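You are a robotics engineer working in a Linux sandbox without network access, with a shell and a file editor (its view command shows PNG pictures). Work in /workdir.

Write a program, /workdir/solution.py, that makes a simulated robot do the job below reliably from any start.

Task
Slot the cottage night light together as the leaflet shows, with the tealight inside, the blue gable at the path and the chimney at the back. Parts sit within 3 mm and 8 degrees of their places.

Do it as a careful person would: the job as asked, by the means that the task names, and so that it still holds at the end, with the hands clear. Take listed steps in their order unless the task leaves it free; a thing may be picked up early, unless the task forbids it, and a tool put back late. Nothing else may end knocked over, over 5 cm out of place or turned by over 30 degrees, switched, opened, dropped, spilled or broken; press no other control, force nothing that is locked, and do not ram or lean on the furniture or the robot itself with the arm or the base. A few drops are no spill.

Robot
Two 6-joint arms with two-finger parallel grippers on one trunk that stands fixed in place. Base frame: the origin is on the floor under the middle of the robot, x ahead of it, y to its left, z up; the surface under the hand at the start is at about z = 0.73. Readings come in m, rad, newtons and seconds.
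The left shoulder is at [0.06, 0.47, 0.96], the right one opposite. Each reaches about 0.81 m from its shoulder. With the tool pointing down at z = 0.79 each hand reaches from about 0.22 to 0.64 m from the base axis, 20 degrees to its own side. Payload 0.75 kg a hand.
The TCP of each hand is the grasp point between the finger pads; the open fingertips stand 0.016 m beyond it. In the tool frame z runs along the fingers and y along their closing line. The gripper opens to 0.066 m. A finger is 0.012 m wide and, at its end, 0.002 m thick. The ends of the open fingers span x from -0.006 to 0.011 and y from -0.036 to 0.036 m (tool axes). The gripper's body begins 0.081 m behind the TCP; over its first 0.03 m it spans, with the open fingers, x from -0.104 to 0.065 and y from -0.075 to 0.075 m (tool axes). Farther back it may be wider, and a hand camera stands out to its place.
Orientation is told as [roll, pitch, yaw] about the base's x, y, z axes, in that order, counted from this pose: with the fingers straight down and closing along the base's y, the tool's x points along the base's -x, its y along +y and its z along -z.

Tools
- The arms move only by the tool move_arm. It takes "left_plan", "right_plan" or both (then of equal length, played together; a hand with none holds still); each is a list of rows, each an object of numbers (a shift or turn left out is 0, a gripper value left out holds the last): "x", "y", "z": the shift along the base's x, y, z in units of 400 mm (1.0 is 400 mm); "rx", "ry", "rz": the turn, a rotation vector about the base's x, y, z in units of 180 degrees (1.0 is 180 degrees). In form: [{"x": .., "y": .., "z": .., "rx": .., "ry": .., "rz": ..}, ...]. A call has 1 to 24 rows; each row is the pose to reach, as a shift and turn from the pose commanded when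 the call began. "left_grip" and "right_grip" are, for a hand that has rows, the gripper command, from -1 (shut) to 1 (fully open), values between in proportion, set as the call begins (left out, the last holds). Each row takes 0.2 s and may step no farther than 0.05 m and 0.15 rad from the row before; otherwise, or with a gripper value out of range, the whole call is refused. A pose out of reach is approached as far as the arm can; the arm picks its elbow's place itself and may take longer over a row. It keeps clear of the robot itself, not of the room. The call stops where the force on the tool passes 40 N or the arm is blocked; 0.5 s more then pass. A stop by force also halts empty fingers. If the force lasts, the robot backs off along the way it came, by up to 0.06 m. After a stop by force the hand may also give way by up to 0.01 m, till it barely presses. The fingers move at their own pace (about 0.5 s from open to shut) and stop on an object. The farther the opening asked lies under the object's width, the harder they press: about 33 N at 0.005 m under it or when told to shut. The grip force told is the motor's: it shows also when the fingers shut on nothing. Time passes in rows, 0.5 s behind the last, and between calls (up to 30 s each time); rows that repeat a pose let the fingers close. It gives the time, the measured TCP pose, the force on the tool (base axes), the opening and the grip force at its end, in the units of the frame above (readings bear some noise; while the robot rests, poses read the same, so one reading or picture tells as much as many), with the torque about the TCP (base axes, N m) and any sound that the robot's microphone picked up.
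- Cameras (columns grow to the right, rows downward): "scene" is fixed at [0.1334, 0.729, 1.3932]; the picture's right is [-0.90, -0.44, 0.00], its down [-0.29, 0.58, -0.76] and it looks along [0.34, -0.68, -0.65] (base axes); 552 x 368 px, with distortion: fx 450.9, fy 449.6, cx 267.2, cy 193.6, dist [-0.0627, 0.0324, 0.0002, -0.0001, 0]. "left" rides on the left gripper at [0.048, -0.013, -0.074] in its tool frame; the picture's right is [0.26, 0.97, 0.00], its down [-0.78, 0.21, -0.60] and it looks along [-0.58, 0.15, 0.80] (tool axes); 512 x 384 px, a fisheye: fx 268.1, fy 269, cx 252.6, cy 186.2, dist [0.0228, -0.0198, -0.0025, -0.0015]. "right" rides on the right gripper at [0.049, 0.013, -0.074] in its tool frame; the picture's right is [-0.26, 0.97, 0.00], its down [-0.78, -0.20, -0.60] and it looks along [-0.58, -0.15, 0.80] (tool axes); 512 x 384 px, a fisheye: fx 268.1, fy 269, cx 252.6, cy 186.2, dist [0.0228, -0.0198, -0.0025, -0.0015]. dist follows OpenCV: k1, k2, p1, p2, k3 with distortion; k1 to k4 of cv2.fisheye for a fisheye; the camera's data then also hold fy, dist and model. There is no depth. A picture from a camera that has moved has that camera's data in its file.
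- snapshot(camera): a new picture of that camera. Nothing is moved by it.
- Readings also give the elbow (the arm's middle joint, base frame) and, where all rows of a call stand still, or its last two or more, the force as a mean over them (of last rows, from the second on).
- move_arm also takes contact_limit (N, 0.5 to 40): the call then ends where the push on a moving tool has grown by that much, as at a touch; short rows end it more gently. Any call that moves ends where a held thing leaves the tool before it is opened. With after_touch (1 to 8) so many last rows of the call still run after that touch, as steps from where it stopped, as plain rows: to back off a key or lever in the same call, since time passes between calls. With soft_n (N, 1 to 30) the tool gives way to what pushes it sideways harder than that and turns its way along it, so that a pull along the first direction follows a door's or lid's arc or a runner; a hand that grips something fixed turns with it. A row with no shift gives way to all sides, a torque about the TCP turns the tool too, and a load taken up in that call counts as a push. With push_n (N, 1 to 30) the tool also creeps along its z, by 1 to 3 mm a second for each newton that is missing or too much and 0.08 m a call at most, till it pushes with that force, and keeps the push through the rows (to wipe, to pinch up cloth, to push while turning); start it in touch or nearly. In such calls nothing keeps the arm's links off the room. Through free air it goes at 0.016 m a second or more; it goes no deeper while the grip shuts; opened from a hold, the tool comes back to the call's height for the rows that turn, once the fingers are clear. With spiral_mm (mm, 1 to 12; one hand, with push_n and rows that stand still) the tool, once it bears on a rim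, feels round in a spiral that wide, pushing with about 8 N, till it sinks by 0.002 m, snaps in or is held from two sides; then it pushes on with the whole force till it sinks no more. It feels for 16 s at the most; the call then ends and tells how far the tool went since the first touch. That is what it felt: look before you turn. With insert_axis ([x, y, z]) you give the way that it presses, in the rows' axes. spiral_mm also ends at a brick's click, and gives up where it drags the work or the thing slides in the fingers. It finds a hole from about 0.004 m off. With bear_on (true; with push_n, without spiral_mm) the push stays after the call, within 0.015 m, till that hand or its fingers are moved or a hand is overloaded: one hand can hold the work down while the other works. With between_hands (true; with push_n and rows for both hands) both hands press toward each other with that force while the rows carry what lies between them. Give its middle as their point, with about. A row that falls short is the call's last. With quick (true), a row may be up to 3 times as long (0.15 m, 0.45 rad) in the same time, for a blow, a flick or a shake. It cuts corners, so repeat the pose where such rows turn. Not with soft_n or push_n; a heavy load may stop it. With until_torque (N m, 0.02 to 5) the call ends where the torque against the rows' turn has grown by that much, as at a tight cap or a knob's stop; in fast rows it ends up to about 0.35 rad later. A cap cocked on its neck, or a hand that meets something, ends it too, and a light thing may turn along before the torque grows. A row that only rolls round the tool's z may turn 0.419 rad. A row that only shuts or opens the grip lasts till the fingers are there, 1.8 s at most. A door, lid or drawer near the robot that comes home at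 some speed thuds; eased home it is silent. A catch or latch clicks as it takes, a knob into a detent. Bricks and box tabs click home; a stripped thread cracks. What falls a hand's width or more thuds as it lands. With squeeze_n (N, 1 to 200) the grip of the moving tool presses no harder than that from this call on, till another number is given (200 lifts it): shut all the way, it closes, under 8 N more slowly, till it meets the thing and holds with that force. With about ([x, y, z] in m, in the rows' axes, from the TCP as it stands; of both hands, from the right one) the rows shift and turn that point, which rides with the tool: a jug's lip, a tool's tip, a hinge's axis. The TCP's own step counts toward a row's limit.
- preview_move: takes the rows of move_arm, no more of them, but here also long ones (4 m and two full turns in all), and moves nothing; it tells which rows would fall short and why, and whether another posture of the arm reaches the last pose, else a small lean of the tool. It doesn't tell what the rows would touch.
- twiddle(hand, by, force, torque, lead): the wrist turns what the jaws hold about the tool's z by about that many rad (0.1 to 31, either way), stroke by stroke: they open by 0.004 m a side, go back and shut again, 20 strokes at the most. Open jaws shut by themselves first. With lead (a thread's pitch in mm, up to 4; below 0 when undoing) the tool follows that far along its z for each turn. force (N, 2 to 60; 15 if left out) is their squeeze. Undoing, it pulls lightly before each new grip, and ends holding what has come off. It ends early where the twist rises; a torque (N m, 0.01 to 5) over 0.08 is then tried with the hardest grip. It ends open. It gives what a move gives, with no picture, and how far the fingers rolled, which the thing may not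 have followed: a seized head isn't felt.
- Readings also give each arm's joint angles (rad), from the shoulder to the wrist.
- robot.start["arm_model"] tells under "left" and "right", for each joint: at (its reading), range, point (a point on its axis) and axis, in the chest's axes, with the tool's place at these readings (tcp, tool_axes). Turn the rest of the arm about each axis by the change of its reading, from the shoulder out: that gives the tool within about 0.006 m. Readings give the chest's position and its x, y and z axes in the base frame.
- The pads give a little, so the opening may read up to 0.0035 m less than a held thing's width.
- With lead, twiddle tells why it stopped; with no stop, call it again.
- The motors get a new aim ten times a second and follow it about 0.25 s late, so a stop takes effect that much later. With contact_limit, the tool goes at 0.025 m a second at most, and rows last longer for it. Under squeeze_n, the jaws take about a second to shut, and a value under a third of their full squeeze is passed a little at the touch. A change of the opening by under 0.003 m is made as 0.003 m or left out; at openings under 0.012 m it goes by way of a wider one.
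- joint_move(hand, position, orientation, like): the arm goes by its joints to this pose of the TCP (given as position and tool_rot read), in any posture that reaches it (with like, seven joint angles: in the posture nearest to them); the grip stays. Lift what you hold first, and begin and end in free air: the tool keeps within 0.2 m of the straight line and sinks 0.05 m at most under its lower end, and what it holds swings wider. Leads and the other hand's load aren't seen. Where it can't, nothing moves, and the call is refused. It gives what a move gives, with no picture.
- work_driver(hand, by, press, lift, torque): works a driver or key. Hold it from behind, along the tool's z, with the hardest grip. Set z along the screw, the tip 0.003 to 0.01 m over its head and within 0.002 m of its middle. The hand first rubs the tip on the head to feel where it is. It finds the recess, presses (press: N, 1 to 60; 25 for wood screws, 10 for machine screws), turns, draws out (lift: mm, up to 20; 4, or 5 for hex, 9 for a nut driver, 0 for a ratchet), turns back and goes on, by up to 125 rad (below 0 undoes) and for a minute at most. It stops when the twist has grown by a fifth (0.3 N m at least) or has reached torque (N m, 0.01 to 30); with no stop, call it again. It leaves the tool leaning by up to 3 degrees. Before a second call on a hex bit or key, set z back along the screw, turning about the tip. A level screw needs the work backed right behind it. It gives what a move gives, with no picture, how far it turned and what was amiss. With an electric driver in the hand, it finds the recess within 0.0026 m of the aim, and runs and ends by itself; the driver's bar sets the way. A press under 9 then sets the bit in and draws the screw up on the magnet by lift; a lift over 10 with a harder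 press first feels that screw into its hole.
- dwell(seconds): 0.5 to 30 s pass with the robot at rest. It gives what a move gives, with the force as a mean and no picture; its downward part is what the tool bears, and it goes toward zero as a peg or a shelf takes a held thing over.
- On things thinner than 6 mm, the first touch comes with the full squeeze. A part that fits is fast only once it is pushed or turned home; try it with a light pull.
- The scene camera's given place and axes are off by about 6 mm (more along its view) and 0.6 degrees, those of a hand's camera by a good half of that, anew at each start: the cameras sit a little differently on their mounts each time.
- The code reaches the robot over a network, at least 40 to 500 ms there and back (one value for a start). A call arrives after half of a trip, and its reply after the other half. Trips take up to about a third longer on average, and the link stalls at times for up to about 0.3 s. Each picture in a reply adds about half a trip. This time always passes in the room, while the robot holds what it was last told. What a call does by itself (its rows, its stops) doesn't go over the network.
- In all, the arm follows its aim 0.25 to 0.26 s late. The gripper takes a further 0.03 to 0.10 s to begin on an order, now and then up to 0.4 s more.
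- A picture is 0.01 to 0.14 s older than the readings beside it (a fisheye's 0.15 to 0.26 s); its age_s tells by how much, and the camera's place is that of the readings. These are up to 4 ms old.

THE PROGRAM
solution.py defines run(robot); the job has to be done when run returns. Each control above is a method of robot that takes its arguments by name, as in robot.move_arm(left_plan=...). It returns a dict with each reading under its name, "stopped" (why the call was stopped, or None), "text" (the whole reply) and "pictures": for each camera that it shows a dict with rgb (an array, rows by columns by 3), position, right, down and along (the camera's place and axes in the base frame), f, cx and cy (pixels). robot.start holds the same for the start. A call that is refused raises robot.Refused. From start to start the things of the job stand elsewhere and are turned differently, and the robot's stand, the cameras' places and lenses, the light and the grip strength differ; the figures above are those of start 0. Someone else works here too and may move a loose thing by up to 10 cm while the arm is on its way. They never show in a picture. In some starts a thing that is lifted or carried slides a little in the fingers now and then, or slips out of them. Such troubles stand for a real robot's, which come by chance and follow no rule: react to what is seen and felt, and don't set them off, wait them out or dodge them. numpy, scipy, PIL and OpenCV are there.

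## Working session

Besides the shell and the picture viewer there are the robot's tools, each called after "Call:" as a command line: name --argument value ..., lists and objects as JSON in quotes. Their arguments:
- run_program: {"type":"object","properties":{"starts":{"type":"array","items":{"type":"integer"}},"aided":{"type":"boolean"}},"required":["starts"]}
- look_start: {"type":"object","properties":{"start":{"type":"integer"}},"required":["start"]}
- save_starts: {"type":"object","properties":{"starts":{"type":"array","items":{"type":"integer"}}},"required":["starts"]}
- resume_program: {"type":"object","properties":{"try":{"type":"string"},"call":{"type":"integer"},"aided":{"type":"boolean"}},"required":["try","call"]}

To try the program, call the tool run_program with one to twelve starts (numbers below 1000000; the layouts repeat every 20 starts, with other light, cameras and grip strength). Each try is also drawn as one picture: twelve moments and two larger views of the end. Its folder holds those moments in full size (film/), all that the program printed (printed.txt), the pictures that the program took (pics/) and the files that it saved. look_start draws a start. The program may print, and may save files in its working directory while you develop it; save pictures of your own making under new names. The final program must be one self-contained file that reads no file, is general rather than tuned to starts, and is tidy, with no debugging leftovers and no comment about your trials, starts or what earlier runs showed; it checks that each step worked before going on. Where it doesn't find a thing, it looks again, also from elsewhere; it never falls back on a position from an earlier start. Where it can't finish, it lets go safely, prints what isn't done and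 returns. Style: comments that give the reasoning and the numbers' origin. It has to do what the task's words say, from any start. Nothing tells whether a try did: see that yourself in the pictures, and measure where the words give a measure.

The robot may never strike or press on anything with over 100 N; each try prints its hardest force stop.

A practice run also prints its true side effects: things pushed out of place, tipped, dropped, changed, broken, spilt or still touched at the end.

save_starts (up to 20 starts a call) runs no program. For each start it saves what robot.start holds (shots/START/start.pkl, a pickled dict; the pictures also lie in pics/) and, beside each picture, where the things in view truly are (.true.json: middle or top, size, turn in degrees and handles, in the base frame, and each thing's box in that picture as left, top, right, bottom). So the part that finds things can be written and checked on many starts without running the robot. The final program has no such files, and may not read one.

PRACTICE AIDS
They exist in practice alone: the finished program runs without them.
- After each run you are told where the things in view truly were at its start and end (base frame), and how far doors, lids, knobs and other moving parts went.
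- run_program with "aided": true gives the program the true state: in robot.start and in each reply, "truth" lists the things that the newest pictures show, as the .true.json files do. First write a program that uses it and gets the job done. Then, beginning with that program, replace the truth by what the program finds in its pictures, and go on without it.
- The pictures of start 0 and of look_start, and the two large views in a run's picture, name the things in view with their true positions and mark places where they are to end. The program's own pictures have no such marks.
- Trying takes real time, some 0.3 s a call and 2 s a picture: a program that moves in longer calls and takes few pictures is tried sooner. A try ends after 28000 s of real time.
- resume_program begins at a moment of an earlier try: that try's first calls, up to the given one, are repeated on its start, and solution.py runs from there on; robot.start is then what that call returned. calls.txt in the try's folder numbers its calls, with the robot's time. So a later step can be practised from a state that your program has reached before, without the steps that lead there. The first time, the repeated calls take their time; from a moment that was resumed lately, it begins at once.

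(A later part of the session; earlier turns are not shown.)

```bash
cd /workdir; cat src/40_room.py src/50_find.py
```

```text
# ---------------------------------------------------------------------------------------------
# The room: what is in the way, how to get past it, and where to look from
# ---------------------------------------------------------------------------------------------

TABLE = 0.73
TRUNK = solid(((-50, 180), (-600, 600), (760, 840)), ((-25, 145), (385, 555), (840, 930)), ((-25, 145), (-555, -385), (840, 930)))
# From their foot: the leaflet on its stand, which leans back by 30 degrees, and other work beside it.
LEAFLET = Shape().block(box((0, 300), (-250, 300), (0,)) + box((170, 300), (-250, 300), (300,))).done()
CLUTTER = solid(((0, 200), (-800, -300), (0, 110)))


class Room:
    def __init__(self, robot):
        self.belief = Belief()
        self.random = np.random.default_rng(0)
        self.table = Frame(self.belief, None, flat(z=TABLE), spread(0, 0, 3, 0.1, 0.1, 0))
        self.hands = self.left, self.right = [Hand(robot, self.belief, name) for name in ("left", "right")]
        self.left.partner, self.right.partner = self.right, self.left
        self.base, self.racks, self.parts = make_kit(self.belief)
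        self.trunk = Body(self.belief, "trunk", TRUNK)
        self.trunk.known = True
        self.things = [self.base] + self.racks + self.parts
        self.ahead, self.aside = 0.53, 0.6  # so far the table is known to be free of fixtures
        self.margin = 0.045  # until the cameras have shown the arms' errors, which reach some centimetres
        self.surveyed, self.inspected = False, True
        self.setbacks = 0  # failed steps on the way to the present part; the more, the more are other ways tried

    def solids(self, without=()):
        """The things that stand somewhere."""
        held = [hand.held for hand in self.hands]
        return [(thing.shape, thing.pose()) for thing in self.things if thing.known and thing not in held + list(without)]

    def make_space(self, thing):
        """The leaflet and the other work stand behind whatever is found in front of them."""
        x, y, _ = carry(thing.pose(), thing.shape.corners).T
        self.ahead = x[np.abs(y) < 0.25].max(initial=self.ahead)
        self.aside = x[y < -0.25].max(initial=self.aside)

    def fixtures(self):
        return [(TRUNK, np.eye(4)), (LEAFLET, flat(self.ahead + 0.03, 0, TABLE)), (CLUTTER, flat(self.aside + 0.04, 0, TABLE))]

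    def obstacles(self, hand):
        return self.solids() + self.fixtures() + hand.partner.solids() + hand.partner.load()

    @staticmethod
    def gap(moving, obstacles):
        lowest = min(carry(T, shape.corners)[:, 2].min() for shape, T in moving)
        return min(lowest - TABLE, clearance(moving, obstacles))

    def route(self, hand, goal, obstacles):
        """Stops in joint space that lead to the goal past the obstacles, or None."""
        ends = [hand.angles, goal]

        def gap(angles):
            return self.gap(hand.solids(angles) + hand.load(angles), obstacles)
        tight = [(hand.pose(angles), gap(angles)) for angles in ends]

        def free(a, b):
            path = joint_line(a, b, 0.015)
            within = allowed(path, -0.04)
            if not within[np.argmax(within):].all():  # an arm that stands beyond its limits may come back
                return False
            for angles in self.random.permutation(path):
                # Where an end of the way is tight, the gap has to widen with the distance from it.
                needed = min(there - 0.002 + 0.2 * apart(T, hand.pose(angles))[0] for T, there in tight)
                if gap(angles) < min(self.margin, needed):
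                    return False
            return True

        def raised(angles, height):
            """Higher up, and drawn toward the shoulder as far as the arm's reach needs it."""
            T = hand.pose(angles)
            inward = unit((hand.origin - T)[:3, 3] * (1, 1, 0))
            tries = hand.angles_for(np.array([shifted(T, height * UP + pull * inward) for pull in np.arange(0, 0.1, 0.01)]))
            return tries[np.argmax(allowed(tries))]

        if free(*ends):
            return [goal]
        for height in (0.03, 0.06, 0.1, 0.15):
            top = max(T[2, 3] for T, _ in tight) + height
            for stops in ([raised(angles, height) for angles in ends],
                          [raised(angles, top - T[2, 3]) for angles, (T, _) in zip(ends, tight)]):
                if free(*stops) and free(ends[0], stops[0]) and free(stops[1], goal):
                    return stops + [goal]
        # Otherwise two trees of random stops grow from the ends until they meet.
        trees = [[[angles]] for angles in ends]
        for turn in range(160):
            mine, other = trees[turn % 2], trees[1 - turn % 2]
            parent = mine[self.random.integers(len(mine))]
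            stop = raised(parent[-1], self.random.uniform(0, 0.08)) + self.random.normal(size=6) * (0.1, 0.08, 0.1, 0.15, 0.15, 0.3)
            if free(parent[-1], stop):
                mine.append(parent + [stop])
                for branch in other[::-1][:3]:
                    if free(stop, branch[-1]):
                        first, second = (branch, mine[-1]) if turn % 2 else (mine[-1], branch)
                        return first[1:] + second[::-1]
        return None

    def travel(self, hand, goal, may_ask=True):
        """Takes the hand to these joint angles; the other arm makes way if it has to.

        An empty hand opens there, so that its fingers hide little from its camera.
        """
        blocked = may_ask and clearance(hand.arrived(goal), hand.partner.solids() + hand.partner.load()) < 0.012
        stops = None if blocked else self.route(hand, goal, self.obstacles(hand))
        if stops is None:
            if not may_ask:
                raise Trouble(f"no free way for the {hand.name} arm")
            self.go_home(hand.partner, may_ask=False)
            return self.travel(hand, goal, may_ask=False)
        path = [hand.angles]
        for stop in stops:
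            # The arm trails its command and would cut a corner, unless it waits there for a row.
            path += list(joint_line(path[-1], stop, 0.04)) + [stop]
        before = path[-3] if len(path) > 3 else hand.angles
        hand.follow(path[1:], rest=0)
        if hand.learn(before) > 0.01:
            hand.take_over()
        if apart(hand.pose(), hand.pose(goal))[0] > 0.02:
            raise Trouble(f"the {hand.name} arm fell short of its goal")
        if not hand.held and hand.opening < FULLY_OPEN - 0.004:
            hand.grip(FULLY_OPEN)

    def make_way(self, hand, path):
        """Sends the other arm home if it is near any of these joint angles."""
        if min(clearance(hand.solids(angles), hand.partner.solids()) for angles in path) < NEAR:
            self.go_home(hand.partner, may_ask=False)

    def go_home(self, hand, may_ask=True):
        self.travel(hand, hand.angles_for(tool_pose(0.33, 0.36 * hand.side, 0.98)), may_ask)

    def viewpoint(self, hand, points, distances, dislike, targets=(), others=None, roam=False):
        """Joint angles from which the hand's camera sees most of the points.

        dislike rates lines of sight. The targets don't count as hiding the points. others are further
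        solids to look past and to keep off; without them the other arm is taken to make way.
        With roam, a pose unlike the present one is preferred to a near one.
        """
        count, random = 5000, self.random
        centre = (points.min(0) + points.max(0)) / 2
        sight = unit(random.normal(size=(count, 3)))
        sight[:, 2] = -np.abs(sight[:, 2])
        # The picture is free of the fingers from 6 to 27 degrees off the tool's axis.
        aim = unit(np.c_[random.uniform(-0.5, -0.1, count), random.uniform(-0.2, 0.2, count), np.ones(count)])
        poses = np.tile(np.eye(4), (count, 1, 1))
        poses[:, :3, :3] = axes_along(sight, random.normal(size=(count, 3))) @ np.swapaxes(axes_along(aim, X), 1, 2)
        distance = random.uniform(*distances, count)
        poses[:, :3, 3] = centre - sight * distance[:, None] - poses[:, :3, :3] @ hand.camera.local[:3, 3]
        angles = hand.angles_for(poses)
        cost = dislike(sight) + 2 * distance + (-0.1 if roam else 0.06) * norm(angles - hand.angles) + 0.1 * np.abs(angles[:, 3])
        cost[~allowed(angles, 0.06)] = np.inf
        obstacles, screens = self.solids() + self.fixtures(), self.solids(targets) + [(TRUNK, np.eye(4))] + (others or [])
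        best, least, tried = None, np.inf, 0
        for i in np.argsort(cost)[:150]:
            if cost[i] >= least or tried == 25:
                break
            own = hand.arrived(angles[i])
            if self.gap(own, obstacles) < self.margin + 0.005 or clearance(own, others or []) < 0.035:
                continue
            view = inv(poses[i] @ hand.camera.local)
            unseen = 1 - hand.lens.shows(carry(view, points), [(shape, view @ T) for shape, T in own + screens], 12).mean()
            tried += 1
            if cost[i] + 2 * unseen < least:
                best, least = angles[i], cost[i] + 2 * unseen
        return best

    def view(self, hand, points, distances, dislike, targets=()):
        """A picture of these points."""
        for farther in (1, 1.4, 2):
            angles = self.viewpoint(hand, points, np.multiply(distances, farther), dislike, targets)
            if angles is not None:
                break
        else:
            raise Trouble(f"no place for the {hand.name} camera to look from")
        if abs(hand.partner.pose()[1, 3] - points[:, 1].mean()) < 0.2:
            self.go_home(hand.partner)
        self.travel(hand, angles)
        return hand.snapshot()

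    def see(self, pictures, wanted):
        """Corrects the belief by fresh pictures. Tells for each wanted body whether it showed where it
        should; one that is all but hidden and didn't show is left out."""
        verdicts = {}
        while wanted:
            fit = Fit(pictures, wanted)
            for seed in (1, 2, 3):
                if any(fit.misses(body) for body in wanted):
                    fit = max(fit, Fit(pictures, wanted, seed), key=Fit.merit)
            missed = [body for body in wanted if fit.misses(body)]
            if not missed:
                fit.accept()
                return verdicts | {body: True for body in wanted if fit.support(body) >= body.enough}
            verdicts[min(missed, key=fit.support)] = False
            wanted = [body for body in wanted if body not in verdicts]
        return verdicts


def joint_line(a, b, step):
    """Joint angles from a to b, so close that no corner of the hand goes farther than step at a time."""
    poses = forward(np.linspace(a, b, 9))
    corners = carry(poses, [(0, 0, 0.06), (0.1, 0, -0.1), (-0.1, 0, -0.1)])
    count = int(max(8 * norm(np.diff(corners, axis=0)).max() / step, np.abs(b - a).max() / (3.3 * step))) + 1
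    return np.linspace(a, b, count + 1)[1:]


def axes_along(z, hint):
    y = unit(np.cross(z, hint))
    return np.stack([np.cross(y, z), y, z], -1)


def outline(bodies, count=60):
    """Some points on the bodies' edges, in the room."""
    return np.vstack([carry(body.pose(), body.shape.points[::len(body.shape.points) * len(bodies) // count + 1]) for body in bodies])


def from_above(degrees, bearing=None, weight=1.0):
    """Rates lines of sight by how far they are from looking down so steeply, and along a bearing either way."""
    def dislike(sight):
        cost = np.abs(np.arcsin(-sight[:, 2]) - degrees * DEG)
        if bearing is not None:
            cost = cost + 0.7 * (1 - np.abs(unit(sight[:, :2]) @ unit(bearing[:2])))
        return weight * cost
    return dislike


# ---------------------------------------------------------------------------------------------
# Finding things: colours tell where to look, edges tell whether it is the thing and how it lies
# ---------------------------------------------------------------------------------------------

LOOKOUTS = [(0.44, -0.28), (0.62, -0.3), (0.38, 0.0), (0.6, -0.05), (0.4, -0.46), (0.42, 0.3), (0.6, 0.25), (0.27, -0.15)]
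IN_SLOT = spread(0.7, 0.7, 0.3, 1.5, 0.5, 0.7)  # the play of a panel in its slot
KNOCKED = spread(1.2, 1.2, 1, 1.5, 1.5, 1.5)  # how far a touch may shift a part that is in its place
NUDGED = spread(1.5, 1.5, 0, 0, 0, 0.7)  # how far a board may slide when something on it is handled


def top_view(room, picture, area, cell, z):
    """The picture laid onto a level plane: the places of its cells, their colours, and which of them show."""
    grid = np.stack(np.meshgrid(*(np.arange(*span, cell) for span in area), [z], indexing="ij"), -1)[:, :, 0]
    view = inv(picture.camera.pose())
    points = carry(view, grid)
    screens = room.solids([room.base] + room.racks) + [solid for hand in room.hands for solid in hand.solids() + hand.load()]
    coarse = points[1::3, 1::3]
    shown = picture.lens.shows(coarse.reshape(-1, 3), [(shape, view @ T) for shape, T in screens]).reshape(coarse.shape[:2])
    shown = cv2.resize(cv2.erode(shown.astype(np.uint8), np.ones((3, 3))), grid.shape[1::-1], interpolation=cv2.INTER_NEAREST)
    return grid, sample(picture.rgb, picture.lens.pixels(points)), shown > 0


def evidence(rgb, shown, paint, cell):
    """For each cell 0.75 where it has this paint, -0.25 where it has another, and 0 where it doesn't show."""
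    like = np.minimum(2 * likeness(tint(rgb), paint), 1)
    if paint in (WHITE, BLACK):
        # They have the table's tint, and are told by being lighter or darker than most around them.
        light = rgb.mean(-1).clip(0, 255).astype(np.uint8)
        light[~shown] = np.median(light[shown])
        ratio = (light + 8.0) / (cv2.medianBlur(light, int(0.07 / cell) | 1) + 8.0)
        like *= ((ratio - 1.06) / 0.12 if paint == WHITE else (0.8 - ratio) / 0.15).clip(0, 1)
    return ((like - 0.25) * shown).astype(np.float32)


def resting(thing, down):
    """The thing as it rests on z = 0 with that side down, its middle over the origin."""
    turn = swing(down, -UP) if down[2] < 0.99 else rot(np.pi * X)
    corners = thing.shape.corners @ turn.T
    return pose(-np.r_[(corners.min(0) + corners.max(0))[:2] / 2, corners[:, 2].min()], turn)


def sightings(room, picture, thing, down, spot):
    """Poses near a spot where the picture has each of the thing's paints in its place and not around it.

    Gives (score, pose), best first. A part is taken to rest half a rack's height above the table.
    """
    board, size, shape = thing not in room.parts, thing.shape.radius, thing.shape
    rest = shifted(resting(thing, down), (TABLE + (0 if board else RACK_HEIGHT / 2)) * UP)
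    z, cell = carry(rest, np.zeros(3) if board else shape.middle)[2], max(0.0012, size / 35)
    eye = picture.camera.pose()[:3, 3] - spot * (1, 1, 0)
    grid, rgb, shown = top_view(room, picture, [(c - 1.5 * size - 0.045, c + 1.5 * size + 0.045) for c in spot[:2]], cell, z)
    if shown.mean() < 0.1:
        return []
    signs = [evidence(rgb, shown, paint, cell) for paint in thing.paints]
    patches = [carry(rest, shape.points[(shape.surfaces == paint).any(1)]) for paint in thing.paints]
    ring = max(3, int(0.2 * size / cell))
    found = []
    for yaw in [0] if thing.round and abs(down[2]) > 0.9 else np.arange(0, 180, 6) if board else np.arange(0, 360, 15):
        rays = [carry(at(0, 0, 0, yaw), patch) - eye for patch in patches]
        cells = [np.round((eye + ray * (z - eye[2]) / ray[:, 2:])[:, 1::-1] / cell).astype(np.int32) for ray in rays]
        half = np.abs(np.vstack(cells)).max() + ring + 1
        covered, scores = np.zeros((2 * half + 1,) * 2, np.uint8), 0
        for sign, corners in list(zip(signs, cells))[::-1]:  # a later paint lies on top of an earlier one
            inside = cv2.fillConvexPoly(0 * covered, cv2.convexHull(corners + half), 1) & ~covered
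            covered = covered | inside
            outside = cv2.dilate(inside, np.ones((2 * ring + 1,) * 2, np.uint8)) & ~covered
            template = inside / (inside.sum() + 1) - outside / (outside.sum() + 1)
            scores = scores + cv2.filter2D(sign, -1, template, borderType=cv2.BORDER_CONSTANT) / len(signs)
        for _ in range(2):
            i, j = np.unravel_index(np.argmax(scores), scores.shape)
            if scores[i, j] > 0.2:
                found.append((scores[i, j], flat(*grid[i, j, :2], 0, yaw * DEG) @ rest))
            cv2.circle(scores, (int(j), int(i)), int(half), 0, -1)
    return sorted(found, key=lambda sighting: -sighting[0])


def distinct(poses, count, distance, angle):
    """The first few poses that differ from each other by so much."""
    kept = []
    for T in poses:
        if len(kept) < count and all(d > distance or a > angle for d, a in (apart(T, other) for other in kept)):
            kept.append(T)
    return kept


def floor(room, points):
    """The height of the table, or of a board on it, under each point."""
    heights = np.full(len(points), TABLE)
    for board in room.racks + [room.base]:
        if board.known:
            over = (np.abs(carry(inv(board.pose()), points)[:, :2]) < board.shape.corners.max(0)[:2]).all(1)
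            heights[over] = TABLE - board.shape.corners[:, 2].min()
    return heights


def laid_down(room, thing, T):
    """The pose that the thing takes when it is let down from T; on a board's edge it leans."""
    points = carry(T, thing.shape.probes)
    heights, middle = floor(room, points), points.mean(0)
    if np.ptp(heights) > 0:
        # It rests on that face of its hull, with the floor taken off, that lies under its middle.
        planes = ConvexHull(points - middle - heights[:, None] * UP).equations
        planes = planes[planes[:, 2] < -0.5]
        T = pose(middle, swing(-planes[np.argmax(-planes[:, 3] / planes[:, 2]), :3], UP)) @ shifted(T, -middle)
    return shifted(T, (heights - carry(T, thing.shape.probes)[:, 2]).max() * UP)


def stand(room, thing, T, across=3.5, around=7):
    """Puts the thing at a pose where it rests, with so many millimetres and degrees of doubt."""
    points = carry(T, thing.shape.probes)
    parent, doubt = room.table, spread(across, across, 0.6, 1, 1, around)
    if thing not in room.parts:
        doubt = spread(8, 8, 0.5, 0.4, 0.4, 3)
    elif np.ptp(floor(room, points)) > 0:
        doubt = spread(across, across, 2.5, 5, 5, around)
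    elif points[:, 2].min() > TABLE + RACK_HEIGHT / 2:
        parent = min(room.racks + [room.base], key=lambda board: board.shape.distance(carry(inv(board.pose()), points)).min())
    thing.attach(parent, inv(parent.pose()) @ T, np.zeros(6))
    thing.loosen(doubt, pose(thing.middle()))


def guesses(room, picture, thing, spot, downs):
    """The poses in which the thing may rest near a spot."""
    sighted = [T for down in downs
               for T in distinct([T for _, T in sightings(room, picture, thing, down, spot)], 2, 0.015, 0.45)]
    if thing not in room.parts:
        return [T @ quarter for T in sighted for quarter in SPINS[::6]]  # a rack is nearly square
    poses = []
    for T in sighted:
        # It may be just on or just off a board. Whatever height that gives, it stays on its line of sight.
        middle, ray = carry(T, thing.shape.middle), picture.camera.pose()[:3, 3] - carry(T, thing.shape.middle)
        options = [laid_down(room, thing, shifted(T, 0.008 * way)) for way in (0 * X, X, -X, Y, -Y)]
        if thing.round:  # a peg may be in a rack's hole
            options.append(shifted(options[0], thing.shape.corners[:, 2].min() * UP))
        offsets = [middle - carry(option, thing.shape.middle) for option in options]
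        poses += distinct([shifted(option, by - by[2] * ray / ray[2]) for option, by in zip(options, offsets)], 4, 0.004, 0.17)
    return [T for T in poses if carry(T, thing.shape.corners)[:, 2].min() > TABLE - 0.004]


def best_fit(room, picture, thing, spot, downs):
    """Tries the thing, a rack along with its panels, in the ways that it may lie near the spot; leaves it at the best."""
    panels = [part for part in room.parts if part.racked and part.home[0] is thing]
    for part in panels:
        part.attach(*part.home, IN_SLOT)
    best, place, most = None, None, -np.inf
    for T, seed in product(guesses(room, picture, thing, spot, downs), (0, 1)):
        stand(room, thing, T)
        fit = Fit([picture], [thing] + panels, seed)
        merit = fit.merit() + 100 * worth(fit, thing)
        if fit.count(thing)[1] > 12 and merit > most:
            best, place, most = fit, T, merit
    if best:
        stand(room, thing, place)
    return best


def worth(fit, thing):
    """From 0 to 1: how sure it is that the fit has found this thing. Each of its paints has to show, and a rack's panels."""
    if not fit:
        return 0
    found, total = sum((np.array(fit.count(body)) for body in fit.wanted if body is not thing), np.full(2, 4.0))
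    return min(fit.support(thing), 0.2 + found / total, *(0.4 + fit.support(thing, paint) for paint in thing.paints))


def agreement(room, picture, thing, T):
    """Pieces of edge that show where the pose T puts them, less those that don't."""
    view = inv(picture.camera.pose())
    screens = room.solids([thing]) + [solid for hand in room.hands for solid in hand.solids()] + [(thing.shape, T)]
    edges = Edges(picture, thing.shape, view @ T, [(shape, view @ place) for shape, place in screens])
    if not len(edges.uv):
        return 0
    edges.search(3)
    return edges.telling @ np.where((edges.scores * (np.abs(edges.offsets) < 1.2)).max(1) > 0.15, 1, -1)


def confirm(room, hand, thing, distances, picture):
    """Looks from the side: that shows how high the thing lies and, for roof and pot, which way round."""
    lead = 0.0
    for look in range(5):
        if thing.double is not None:
            lead += agreement(room, picture, thing, thing.pose()) - agreement(room, picture, thing, thing.pose() @ thing.double)
            if lead < 0:
                thing.attach(thing.parent, thing.local @ thing.double, spread(2, 2, 2, 2, 2, 2))
                room.see([picture], [thing])
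                lead = -lead
        if look == 4 or look and (thing.double is None or lead > 15):  # the few edges that differ have all shown once
            break
        bearing = rot(room.random.uniform(0, np.pi) * UP) @ X
        picture = room.view(hand, outline([thing]), distances, from_above(35 if thing.double is not None else 45, bearing), [thing])
        if not room.see([picture], [thing]).get(thing) or worth(Fit([picture], [thing]), thing) < 0.55:
            return False
    return True


def examine(room, thing, spot, downs):
    """Takes a close look at a spot; tells whether the thing is there."""
    hand = room.left if spot[1] > 0.02 else room.right
    size = thing.shape.radius
    distances = (0.13 + 0.6 * size, 0.18 + size)
    picture = room.view(hand, spot + size * BEARINGS[BEARINGS[:, 2] >= 0] * (0.8, 0.8, 0.2), distances, from_above(72))
    fit = best_fit(room, picture, thing, spot, downs)
    if worth(fit, thing) < 0.6:  # the best of many tries needs more than an expected place does
        return False
    fit.accept()
    for body in fit.wanted:
        body.known = True
    if thing in room.parts:
        sight = unit(thing.middle() - hand.camera.pose()[:3, 3])
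        thing.loosen(spread(0, 0, 3, 0, 0, 0), pose(thing.middle(), axes_along(sight, X)))
        thing.known = confirm(room, hand, thing, distances, picture)
    if thing.known:
        room.make_space(thing)
    return thing.known


def still_there(room, thing):
    """Looks at the thing's last place from up to three sides."""
    hand = room.left if thing.middle()[1] > 0.02 else room.right
    size, start = thing.shape.radius, room.random.uniform(0, np.pi)
    for turn, steep in enumerate((70, 35, 45) if thing not in room.parts else (45, 35, 70)):
        bearing = rot((start + turn * 60 * DEG) * UP) @ X
        picture = room.view(hand, outline([thing]), (0.12 + 0.6 * size, 0.16 + size), from_above(steep, bearing), [thing])
        if worth(Fit([picture], [thing]), thing) > 0.55 and room.see([picture], [thing]).get(thing):
            return True
        thing.loosen(KNOCKED)
    return False


def hints(room, picture, thing, downs):
    """Spots that may be the thing, each with its worth."""
    eye, step = picture.camera.pose()[:3, 3], 0.08 + thing.shape.radius
    tiles = np.array(list(product(np.arange(0.22, 0.8, step), np.arange(-0.56, 0.6, step), [TABLE])))
    tiles = tiles[picture.lens.shows(carry(inv(picture.camera.pose()), tiles), border=-60) & (norm(tiles - eye) < 0.45)]
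    sighted = [one for tile in tiles for down in downs[:2] for one in sightings(room, picture, thing, down, tile)]
    spots = []
    for T in distinct([pose(carry(T, thing.shape.middle)) for _, T in sorted(sighted, key=lambda one: -one[0])], 4, step / 2, 1):
        fit = best_fit(room, picture, thing, T[:3, 3], downs)
        if fit:
            spots.append((worth(fit, thing), carry(thing.pose(fit.root @ fit.x), thing.shape.middle)))
    return spots


def search(room, things, near, fallen=False):
    """Finds things, beginning where they are expected. fallen lets them lie in any way from the first."""
    for thing in things:
        thing.known = False
    lookouts = [near[:2]] + sorted(LOOKOUTS, key=lambda spot: norm(np.subtract(spot, near[:2])))
    for second_round in (False, True):
        tried = []
        for x, y in lookouts:
            wanted = {thing: thing.downs if fallen or second_round or thing.round else thing.downs[:1]
                      for thing in things if not thing.known}
            if not wanted:
                return
            points = np.array([(x + i, y + j, TABLE + 0.02) for i, j in product((-0.09, -0.03, 0.03, 0.09), repeat=2)])
            bearing = rot(room.random.uniform(0, np.pi) * UP) @ X
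            picture = room.view(room.left if y > 0.02 else room.right, points, (0.25, 0.32), from_above(68, bearing, 0.5))
            found = [(*hint, thing) for thing, downs in wanted.items() for hint in hints(room, picture, thing, downs)]
            for sure, spot, thing in sorted(found, key=lambda hint: -hint[0]):
                new = all(other is not thing or norm((spot - place)[:2]) > 0.03 for other, place in tried)
                if new and not thing.known and sure > (0.45 if second_round else 0.62):
                    tried.append((thing, spot))
                    examine(room, thing, spot, wanted[thing])
    missing = [thing.name for thing in things if not thing.known]
    if missing:
        raise Trouble("couldn't find the " + " and the ".join(missing))
```

```bash
cd /workdir; cat src/60_plan.py
```

```text
# ---------------------------------------------------------------------------------------------
# Planning: which hand holds a thing how, so that it can both take it and set it down
# ---------------------------------------------------------------------------------------------

HOVER = 0.014  # how far above a thing the fingertips pause for a look
CARRIED = 0.022  # and how far above its mates a part does, which may have slid in the fingers


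def strain(hand, poses, upright=2, spare=0.02):
    """Rates tool poses; near the ends of its joints or of its reach the arm is less exact."""
    angles = hand.angles_for(poses)
    near_ends = (np.exp((LOWEST - angles) / 0.12) + np.exp((angles - HIGHEST) / 0.12)).sum(-1)
    stretched = np.exp((norm(links(angles)[2]) - STRETCH) / 0.015)
    cost = near_ends + stretched + 0.1 * np.abs(angles[..., 3]) + 0.03 * np.abs(angles[..., 5]) + upright * (1 + poses[..., 2, 2])
    return np.where(allowed(angles, spare), cost, np.inf)


def tools_of(grasps):
    return np.array([grasp.tool for grasp in grasps]).reshape(-1, 4, 4)


def way_out(thing, T, grasp, axial=False):
    """The way by which the fingers come to the thing at T and leave it, and how long that is up to the hovering.

    It is as near to straight up as their closing line allows; for a makeshift grasp it is their own axis.
    """
    tool = T @ grasp.tool
    way = -tool[:3, 2] if axial or grasp.makeshift else unit(UP - tool[2, 1] * tool[:3, 1])
    return way, ((carry(T, thing.shape.corners) - carry(tool, PINCH)) @ way).max() + HOVER


def shaft(hand, tool, way, length, opening, obstacles):
    """The least gap around the hand on a straight way from a tool pose; -1 if it can't go that way."""
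    path = hand.angles_for(np.array([shifted(tool, far * way) for far in np.linspace(0, length, int(length / 0.015) + 2)]))
    if not allowed(path, -0.02 if hand.held else 0.01).all():
        return -1.0
    return min(Room.gap(hand.solids(angles, opening), obstacles) for angles in path)


def crowding(gap):
    """Rates a gap; the hand is placed to about a millimetre."""
    return np.inf if gap < 0.0011 else 0.004 / gap


def room_to_put(room, hand, part, grasp, goal):
    way, length = way_out(part, goal, grasp)
    return shaft(hand, goal @ grasp.tool, way, max(length, part.entry + CARRIED), grasp.opening, room.solids([part]) + room.fixtures())


def off_centre(grasps):
    """Held beside its middle, a part turns more easily."""
    return 12 * norm(carry(tools_of(grasps), [PINCH])[:, 0, :2])


def choose(room, part, goals=None, dislike=0):
    """The hand, the grasp and the one of the goals (poses of the part, with a cost for each) that suit best, or None.

    Without goals it is only to be picked up, to be passed to the other hand.
    """
    start, obstacles = part.pose(), room.solids([part]) + room.fixtures()
    askew = np.abs((start @ tools_of(part.grasps))[:, 2, 1])  # of the closing line; best is level
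    grasps = [grasp for grasp, slope in zip(part.grasps, askew) if slope < 0.75 and (goals is None or not grasp.makeshift)]
    if not grasps or goals is not None and not len(goals):
        return None
    takes = start @ tools_of(grasps)
    costs = np.array([strain(hand, takes) + 3 * np.abs(takes[:, 2, 1]) for hand in room.hands])[:, None]
    if goals is None:
        costs += [0 if grasp.makeshift else 2 for grasp in grasps]
    else:
        usable = np.isfinite(costs).any((0, 1))
        grasps, takes, costs = [grasp for grasp, use in zip(grasps, usable) if use], takes[usable], costs[..., usable]
        puts = np.array(goals)[:, None] @ tools_of(grasps)
        costs = costs + [strain(hand, puts) for hand in room.hands] + off_centre(grasps) + np.reshape(dislike, (-1, 1))
    costs += room.random.uniform(0, 0.5 * room.setbacks, costs.shape)
    checked = {}

    def once(hand, tool, gap):
        key = hand, tuple(tool.round(4).ravel())  # a round part has the same tool poses many times over
        if key not in checked:
            checked[key] = crowding(gap())
        return checked[key]

    best, least = None, np.inf
    for index in np.argsort(costs, axis=None):
        h, g, k = np.unravel_index(index, costs.shape)
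        hand, grasp, cost = room.hands[h], grasps[k], costs[h, g, k]
        if cost >= least - 0.2 or len(checked) > (400 if best is None else 60):
            break
        cost += once(hand, takes[k], lambda: shaft(hand, takes[k], *way_out(part, start, grasp), grasp.opening, obstacles))
        if cost < least and goals is not None:
            cost += once(hand, puts[g, k], lambda: room_to_put(room, hand, part, grasp, goals[g]))
        if cost < least:
            best, least = (hand, grasp, g), cost
    return best


def best_goal(room, hand, part, grasp, goals):
    """Which of the goals the hand can best take the part to with this grasp, or None.

    Gaps and joints may be a little tighter here than they had to be when the grasp was chosen.
    """
    costs = strain(hand, np.array(goals).reshape(-1, 4, 4) @ grasp.tool, spare=-0.02)
    costs[np.argsort(costs)[24:]] = np.inf
    for g in np.nonzero(np.isfinite(costs))[0]:
        costs[g] += crowding(room_to_put(room, hand, part, grasp, goals[g]) + 0.001)
    return np.argmin(costs) if np.isfinite(costs).any() else None


def seats(room, part):
    return room.base.pose() @ part.seat @ part.twins


def slotting_grasps(room, hand, part):
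    """The grasps with which this hand can slot the part in, best first."""
    grasps, goals = [grasp for grasp in part.grasps if not grasp.makeshift], seats(room, part)
    costs = strain(hand, goals[:, None] @ tools_of(grasps)) + off_centre(grasps)
    for k in np.argsort(costs.min(0))[:np.isfinite(costs.min(0)).sum()]:
        if room_to_put(room, hand, part, grasps[k], goals[np.argmin(costs[:, k])]) > 0.002:
            yield grasps[k]


def both_fit(hand, part, first, second):
    """Whether two hands can hold the part with these grasps, and each come and go along its fingers."""
    def sweep(grasp):
        way, length = way_out(part, np.eye(4), grasp, axial=True)
        return [solid for far in (0, length / 2, length) for solid in hand.gripper(shifted(grasp.tool, far * way), grasp.opening)]
    return all(clearance(sweep(moving), hand.gripper(still.tool, still.width)) > 0.004 for moving, still in ((first, second), (second, first)))


def meeting(room, giver, grasp):
    """A pose in the air at which the other hand can take the held part with this grasp, or None."""
    part, taker, count = giver.held, giver.partner, 6000
    poses = np.tile(np.eye(4), (count, 1, 1))
    poses[:, :3, :3] = Rotation.from_quat(room.random.normal(size=(count, 4))).as_matrix()
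    poses[:, :3, 3] = room.random.uniform((0.3, -0.1, 0.8), (0.47, 0.1, 1.0), (count, 3)) - poses[:, :3, :3] @ part.shape.middle
    legs = [(hand, its, *way_out(part, np.eye(4), its, axial=True)) for hand, its in ((giver, giver.hold(part)), (taker, grasp))]
    costs = sum(strain(hand, poses @ shifted(its.tool, far * way), 0) for hand, its, way, length in legs for far in (0, length + 0.01))
    costs += 8 * poses[:, 2, 3]  # low down, a fall does least harm
    obstacles = room.solids() + room.fixtures()
    for T in poses[np.argsort(costs)[:min(40, np.isfinite(costs).sum())]]:
        arms = [[solid for far in (0, length) for solid in hand.solids(hand.angles_for(T @ shifted(its.tool, far * way)), its.opening)]
                for hand, its, way, length in legs]
        if room.gap(arms[0] + arms[1] + [(part.shape, T)], obstacles) > 0.02 and all(
                clearance(one[3:5] + one[8:], other) > 0.02 for one, other in (arms, arms[::-1])):
            return T
    return None


def passing(room, giver):
    """The grasp with which the other hand should take over the held part, and where.

    If it can't slot the part in with any that is free, it holds it so that the giver can take it back.
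    """
    part, taker, hold = giver.held, giver.partner, giver.hold(giver.held)
    direct = (grasp for grasp in slotting_grasps(room, taker, part) if both_fit(giver, part, hold, grasp))
    wanted = [grasp for hand in (giver, taker) for grasp in islice(slotting_grasps(room, hand, part), 0, 40, 8)]
    spare = [grasp for grasp in room.random.permutation(part.grasps) if grasp.makeshift]
    relayed = (grasp for grasp in spare if both_fit(giver, part, hold, grasp) and any(both_fit(giver, part, grasp, last) for last in wanted))
    for grasp in chain(islice(direct, 12), islice(relayed, 30)):
        T = meeting(room, giver, grasp)
        if T is not None:
            return grasp, T
    raise Trouble(f"no way to pass the {part.name} to the other hand")


def base_gap(way, body):
    """How near the base comes to a body, seen from above, on a way that is given as its poses."""
    points = (carry(body.pose(), body.shape.probes) - way[:, None, :3, 3]) @ way[:, :3, :3]
    return (np.abs(points[..., :2]) - (0.12, 0.08)).max(-1).min(-1)


def building_site(room):
    """Where the base has to lie for the arms to reach all its slots from above: close to the robot,
    its path to the right, and as far to the left as the rack there allows, up to y = 0.05."""
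    sites = np.array([flat(0.345, y, TABLE + BASE_HEIGHT) for y in np.arange(0.05, -0.03, -0.002)])
    return sites[np.argmax(base_gap(sites, room.racks[0]) > 0.009)]


def loose_parts(room):
    return [part for part in room.parts if part.known and not (part.racked or part.seated or any(hand.held is part for hand in room.hands))]


def base_way(room):
    """The base's poses on its way to the site. It is turned where there is most room for that."""
    start, site = room.base.pose(), building_site(room)
    best, least = None, np.inf
    for x, y in [start[:2, 3], site[:2, 3], *product((0.35, 0.38, 0.41), np.arange(-0.08, 0.1, 0.01))]:
        stops = [start, shifted(start, (x - start[0, 3], y - start[1, 3], 0)), flat(x, y, site[2, 3]), site]
        lengths = [distance + 0.12 * angle for distance, angle in map(apart, stops, stops[1:])]
        way = np.array([between(a, b, share) for a, b, length in zip(stops, stops[1:], lengths)
                        for share in np.linspace(0, 1, int(length / 0.012) + 2)[1:]])
        gaps = np.min([base_gap(way, rack) for rack in room.racks], axis=0)
        ends = np.minimum(norm(way[:, :2, 3] - start[:2, 3]), norm(way[:, :2, 3] - site[:2, 3]))
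        cost = (sum(lengths) + 2 * max(x - 0.41, 0) * lengths[1] / 0.05 + 30 * (np.minimum(0.02, 0.008 + 0.3 * ends) - gaps).max().clip(0)
                + 0.15 * sum(base_gap(way, part).min() < 0.02 for part in loose_parts(room)))
        if cost < least:
            best, least = way, cost
    return best


def base_hold(room, way):
    """The free hand and the grasp that can take the base farthest along its way, and how far that is."""
    base, obstacles = room.base, room.solids([room.base]) + room.fixtures()
    tools = np.concatenate([base.pose()[None], way])[:, None] @ tools_of(base.grasps)
    options = []
    for hand in room.hands:
        costs = np.maximum.accumulate(strain(hand, tools))
        counts = (costs < 2).sum(0) - 1
        options += [(costs[count, k] + 0.002 / (grasp.opening - grasp.width) - 0.2 * count + room.random.uniform(0, room.setbacks),
                     count, hand, k) for k, (grasp, count) in enumerate(zip(base.grasps, counts)) if count > 0 and not hand.held]
    for _, count, hand, k in sorted(options, key=lambda option: option[0])[:60]:
        grasp = base.grasps[k]
        if shaft(hand, tools[0, k], UP, 0.03, grasp.opening, obstacles) > 0.003 and all(
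                Room.gap(hand.solids(hand.angles_for(T), grasp.width), obstacles) > 0.004 for T in tools[1:count + 1, k]):
            return hand, grasp, count
    raise Trouble("no way to take hold of the base")


def free_spots(room, part, down, way, spins):
    """Poses in which the part rests with that side down: on level ground, and off the base's way."""
    rest = resting(part, down)
    rim = carry(rest, part.shape.corners) * (1, 1, 0)
    rim = rim[ConvexHull(rim[:, :2]).vertices]
    rim = np.vstack([rim + 0.008 * unit(rim), 0.5 * rim])
    spots = np.array([flat(x, y) @ spin for x, y in product(np.arange(0.3, 0.62, 0.02), np.arange(-0.46, 0.47, 0.02))
                      for spin in spins])
    points = carry(spots, rim)
    heights = floor(room, points.reshape(-1, 3)).reshape(len(spots), -1)
    free = (np.ptp(heights, axis=1) == 0) & (points[..., 0].min(1) > 0.28)  # the table's edge may be at 0.265
    free &= norm(carry(room.racks[1].pose(), RACK_HOLE)[:2] - spots[:, :2, 3]) > norm(rim).max() + 0.004
    for T in way:
        free &= (np.abs(carry(inv(T), points)[..., :2]) > (0.14, 0.1)).any(-1).all(-1)
    spots[:, 2, 3] = heights[:, 0]
    return spots[free] @ rest


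def roomiest(room, part, spots, costs, count):
    """The best of these spots and their costs, with more for little room around them."""
    order = np.argsort(costs)[:min(600, np.isfinite(costs).sum())]
    others = room.solids([part] + room.racks) + room.fixtures()
    gaps = np.array([clearance([(part.shape, T)], others) for T in spots[order]]).clip(1e-6)
    costs = costs[order] + np.where(gaps > 0.015, 0.03 / gaps, np.inf)
    best = np.argsort(costs)[:min(count, np.isfinite(costs).sum())]
    return spots[order[best]], costs[best]


def parking_spots(room, part, way):
    """Upright poses near the part from which it can go on to its seat, and a cost for each."""
    spots = free_spots(room, part, -UP, way, SPINS[:1] if part.round else SPINS)
    goals = building_site(room) @ part.seat @ part.twins
    tools = tools_of([grasp for grasp in part.grasps if grasp.tool[2, 2] < -0.5 and not grasp.makeshift])
    onward = np.min([(strain(hand, spots[:, None] @ tools) + strain(hand, goals[:, None] @ tools).min(0)).min(1)
                     for hand in room.hands], axis=0)
    spots, costs = roomiest(room, part, spots, onward + 3 * norm(spots[:, :3, 3] - part.middle()), 12 if part.round else 200)
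    return (spots[:, None] @ part.twins).reshape(-1, 4, 4), np.repeat(costs, len(part.twins))
```

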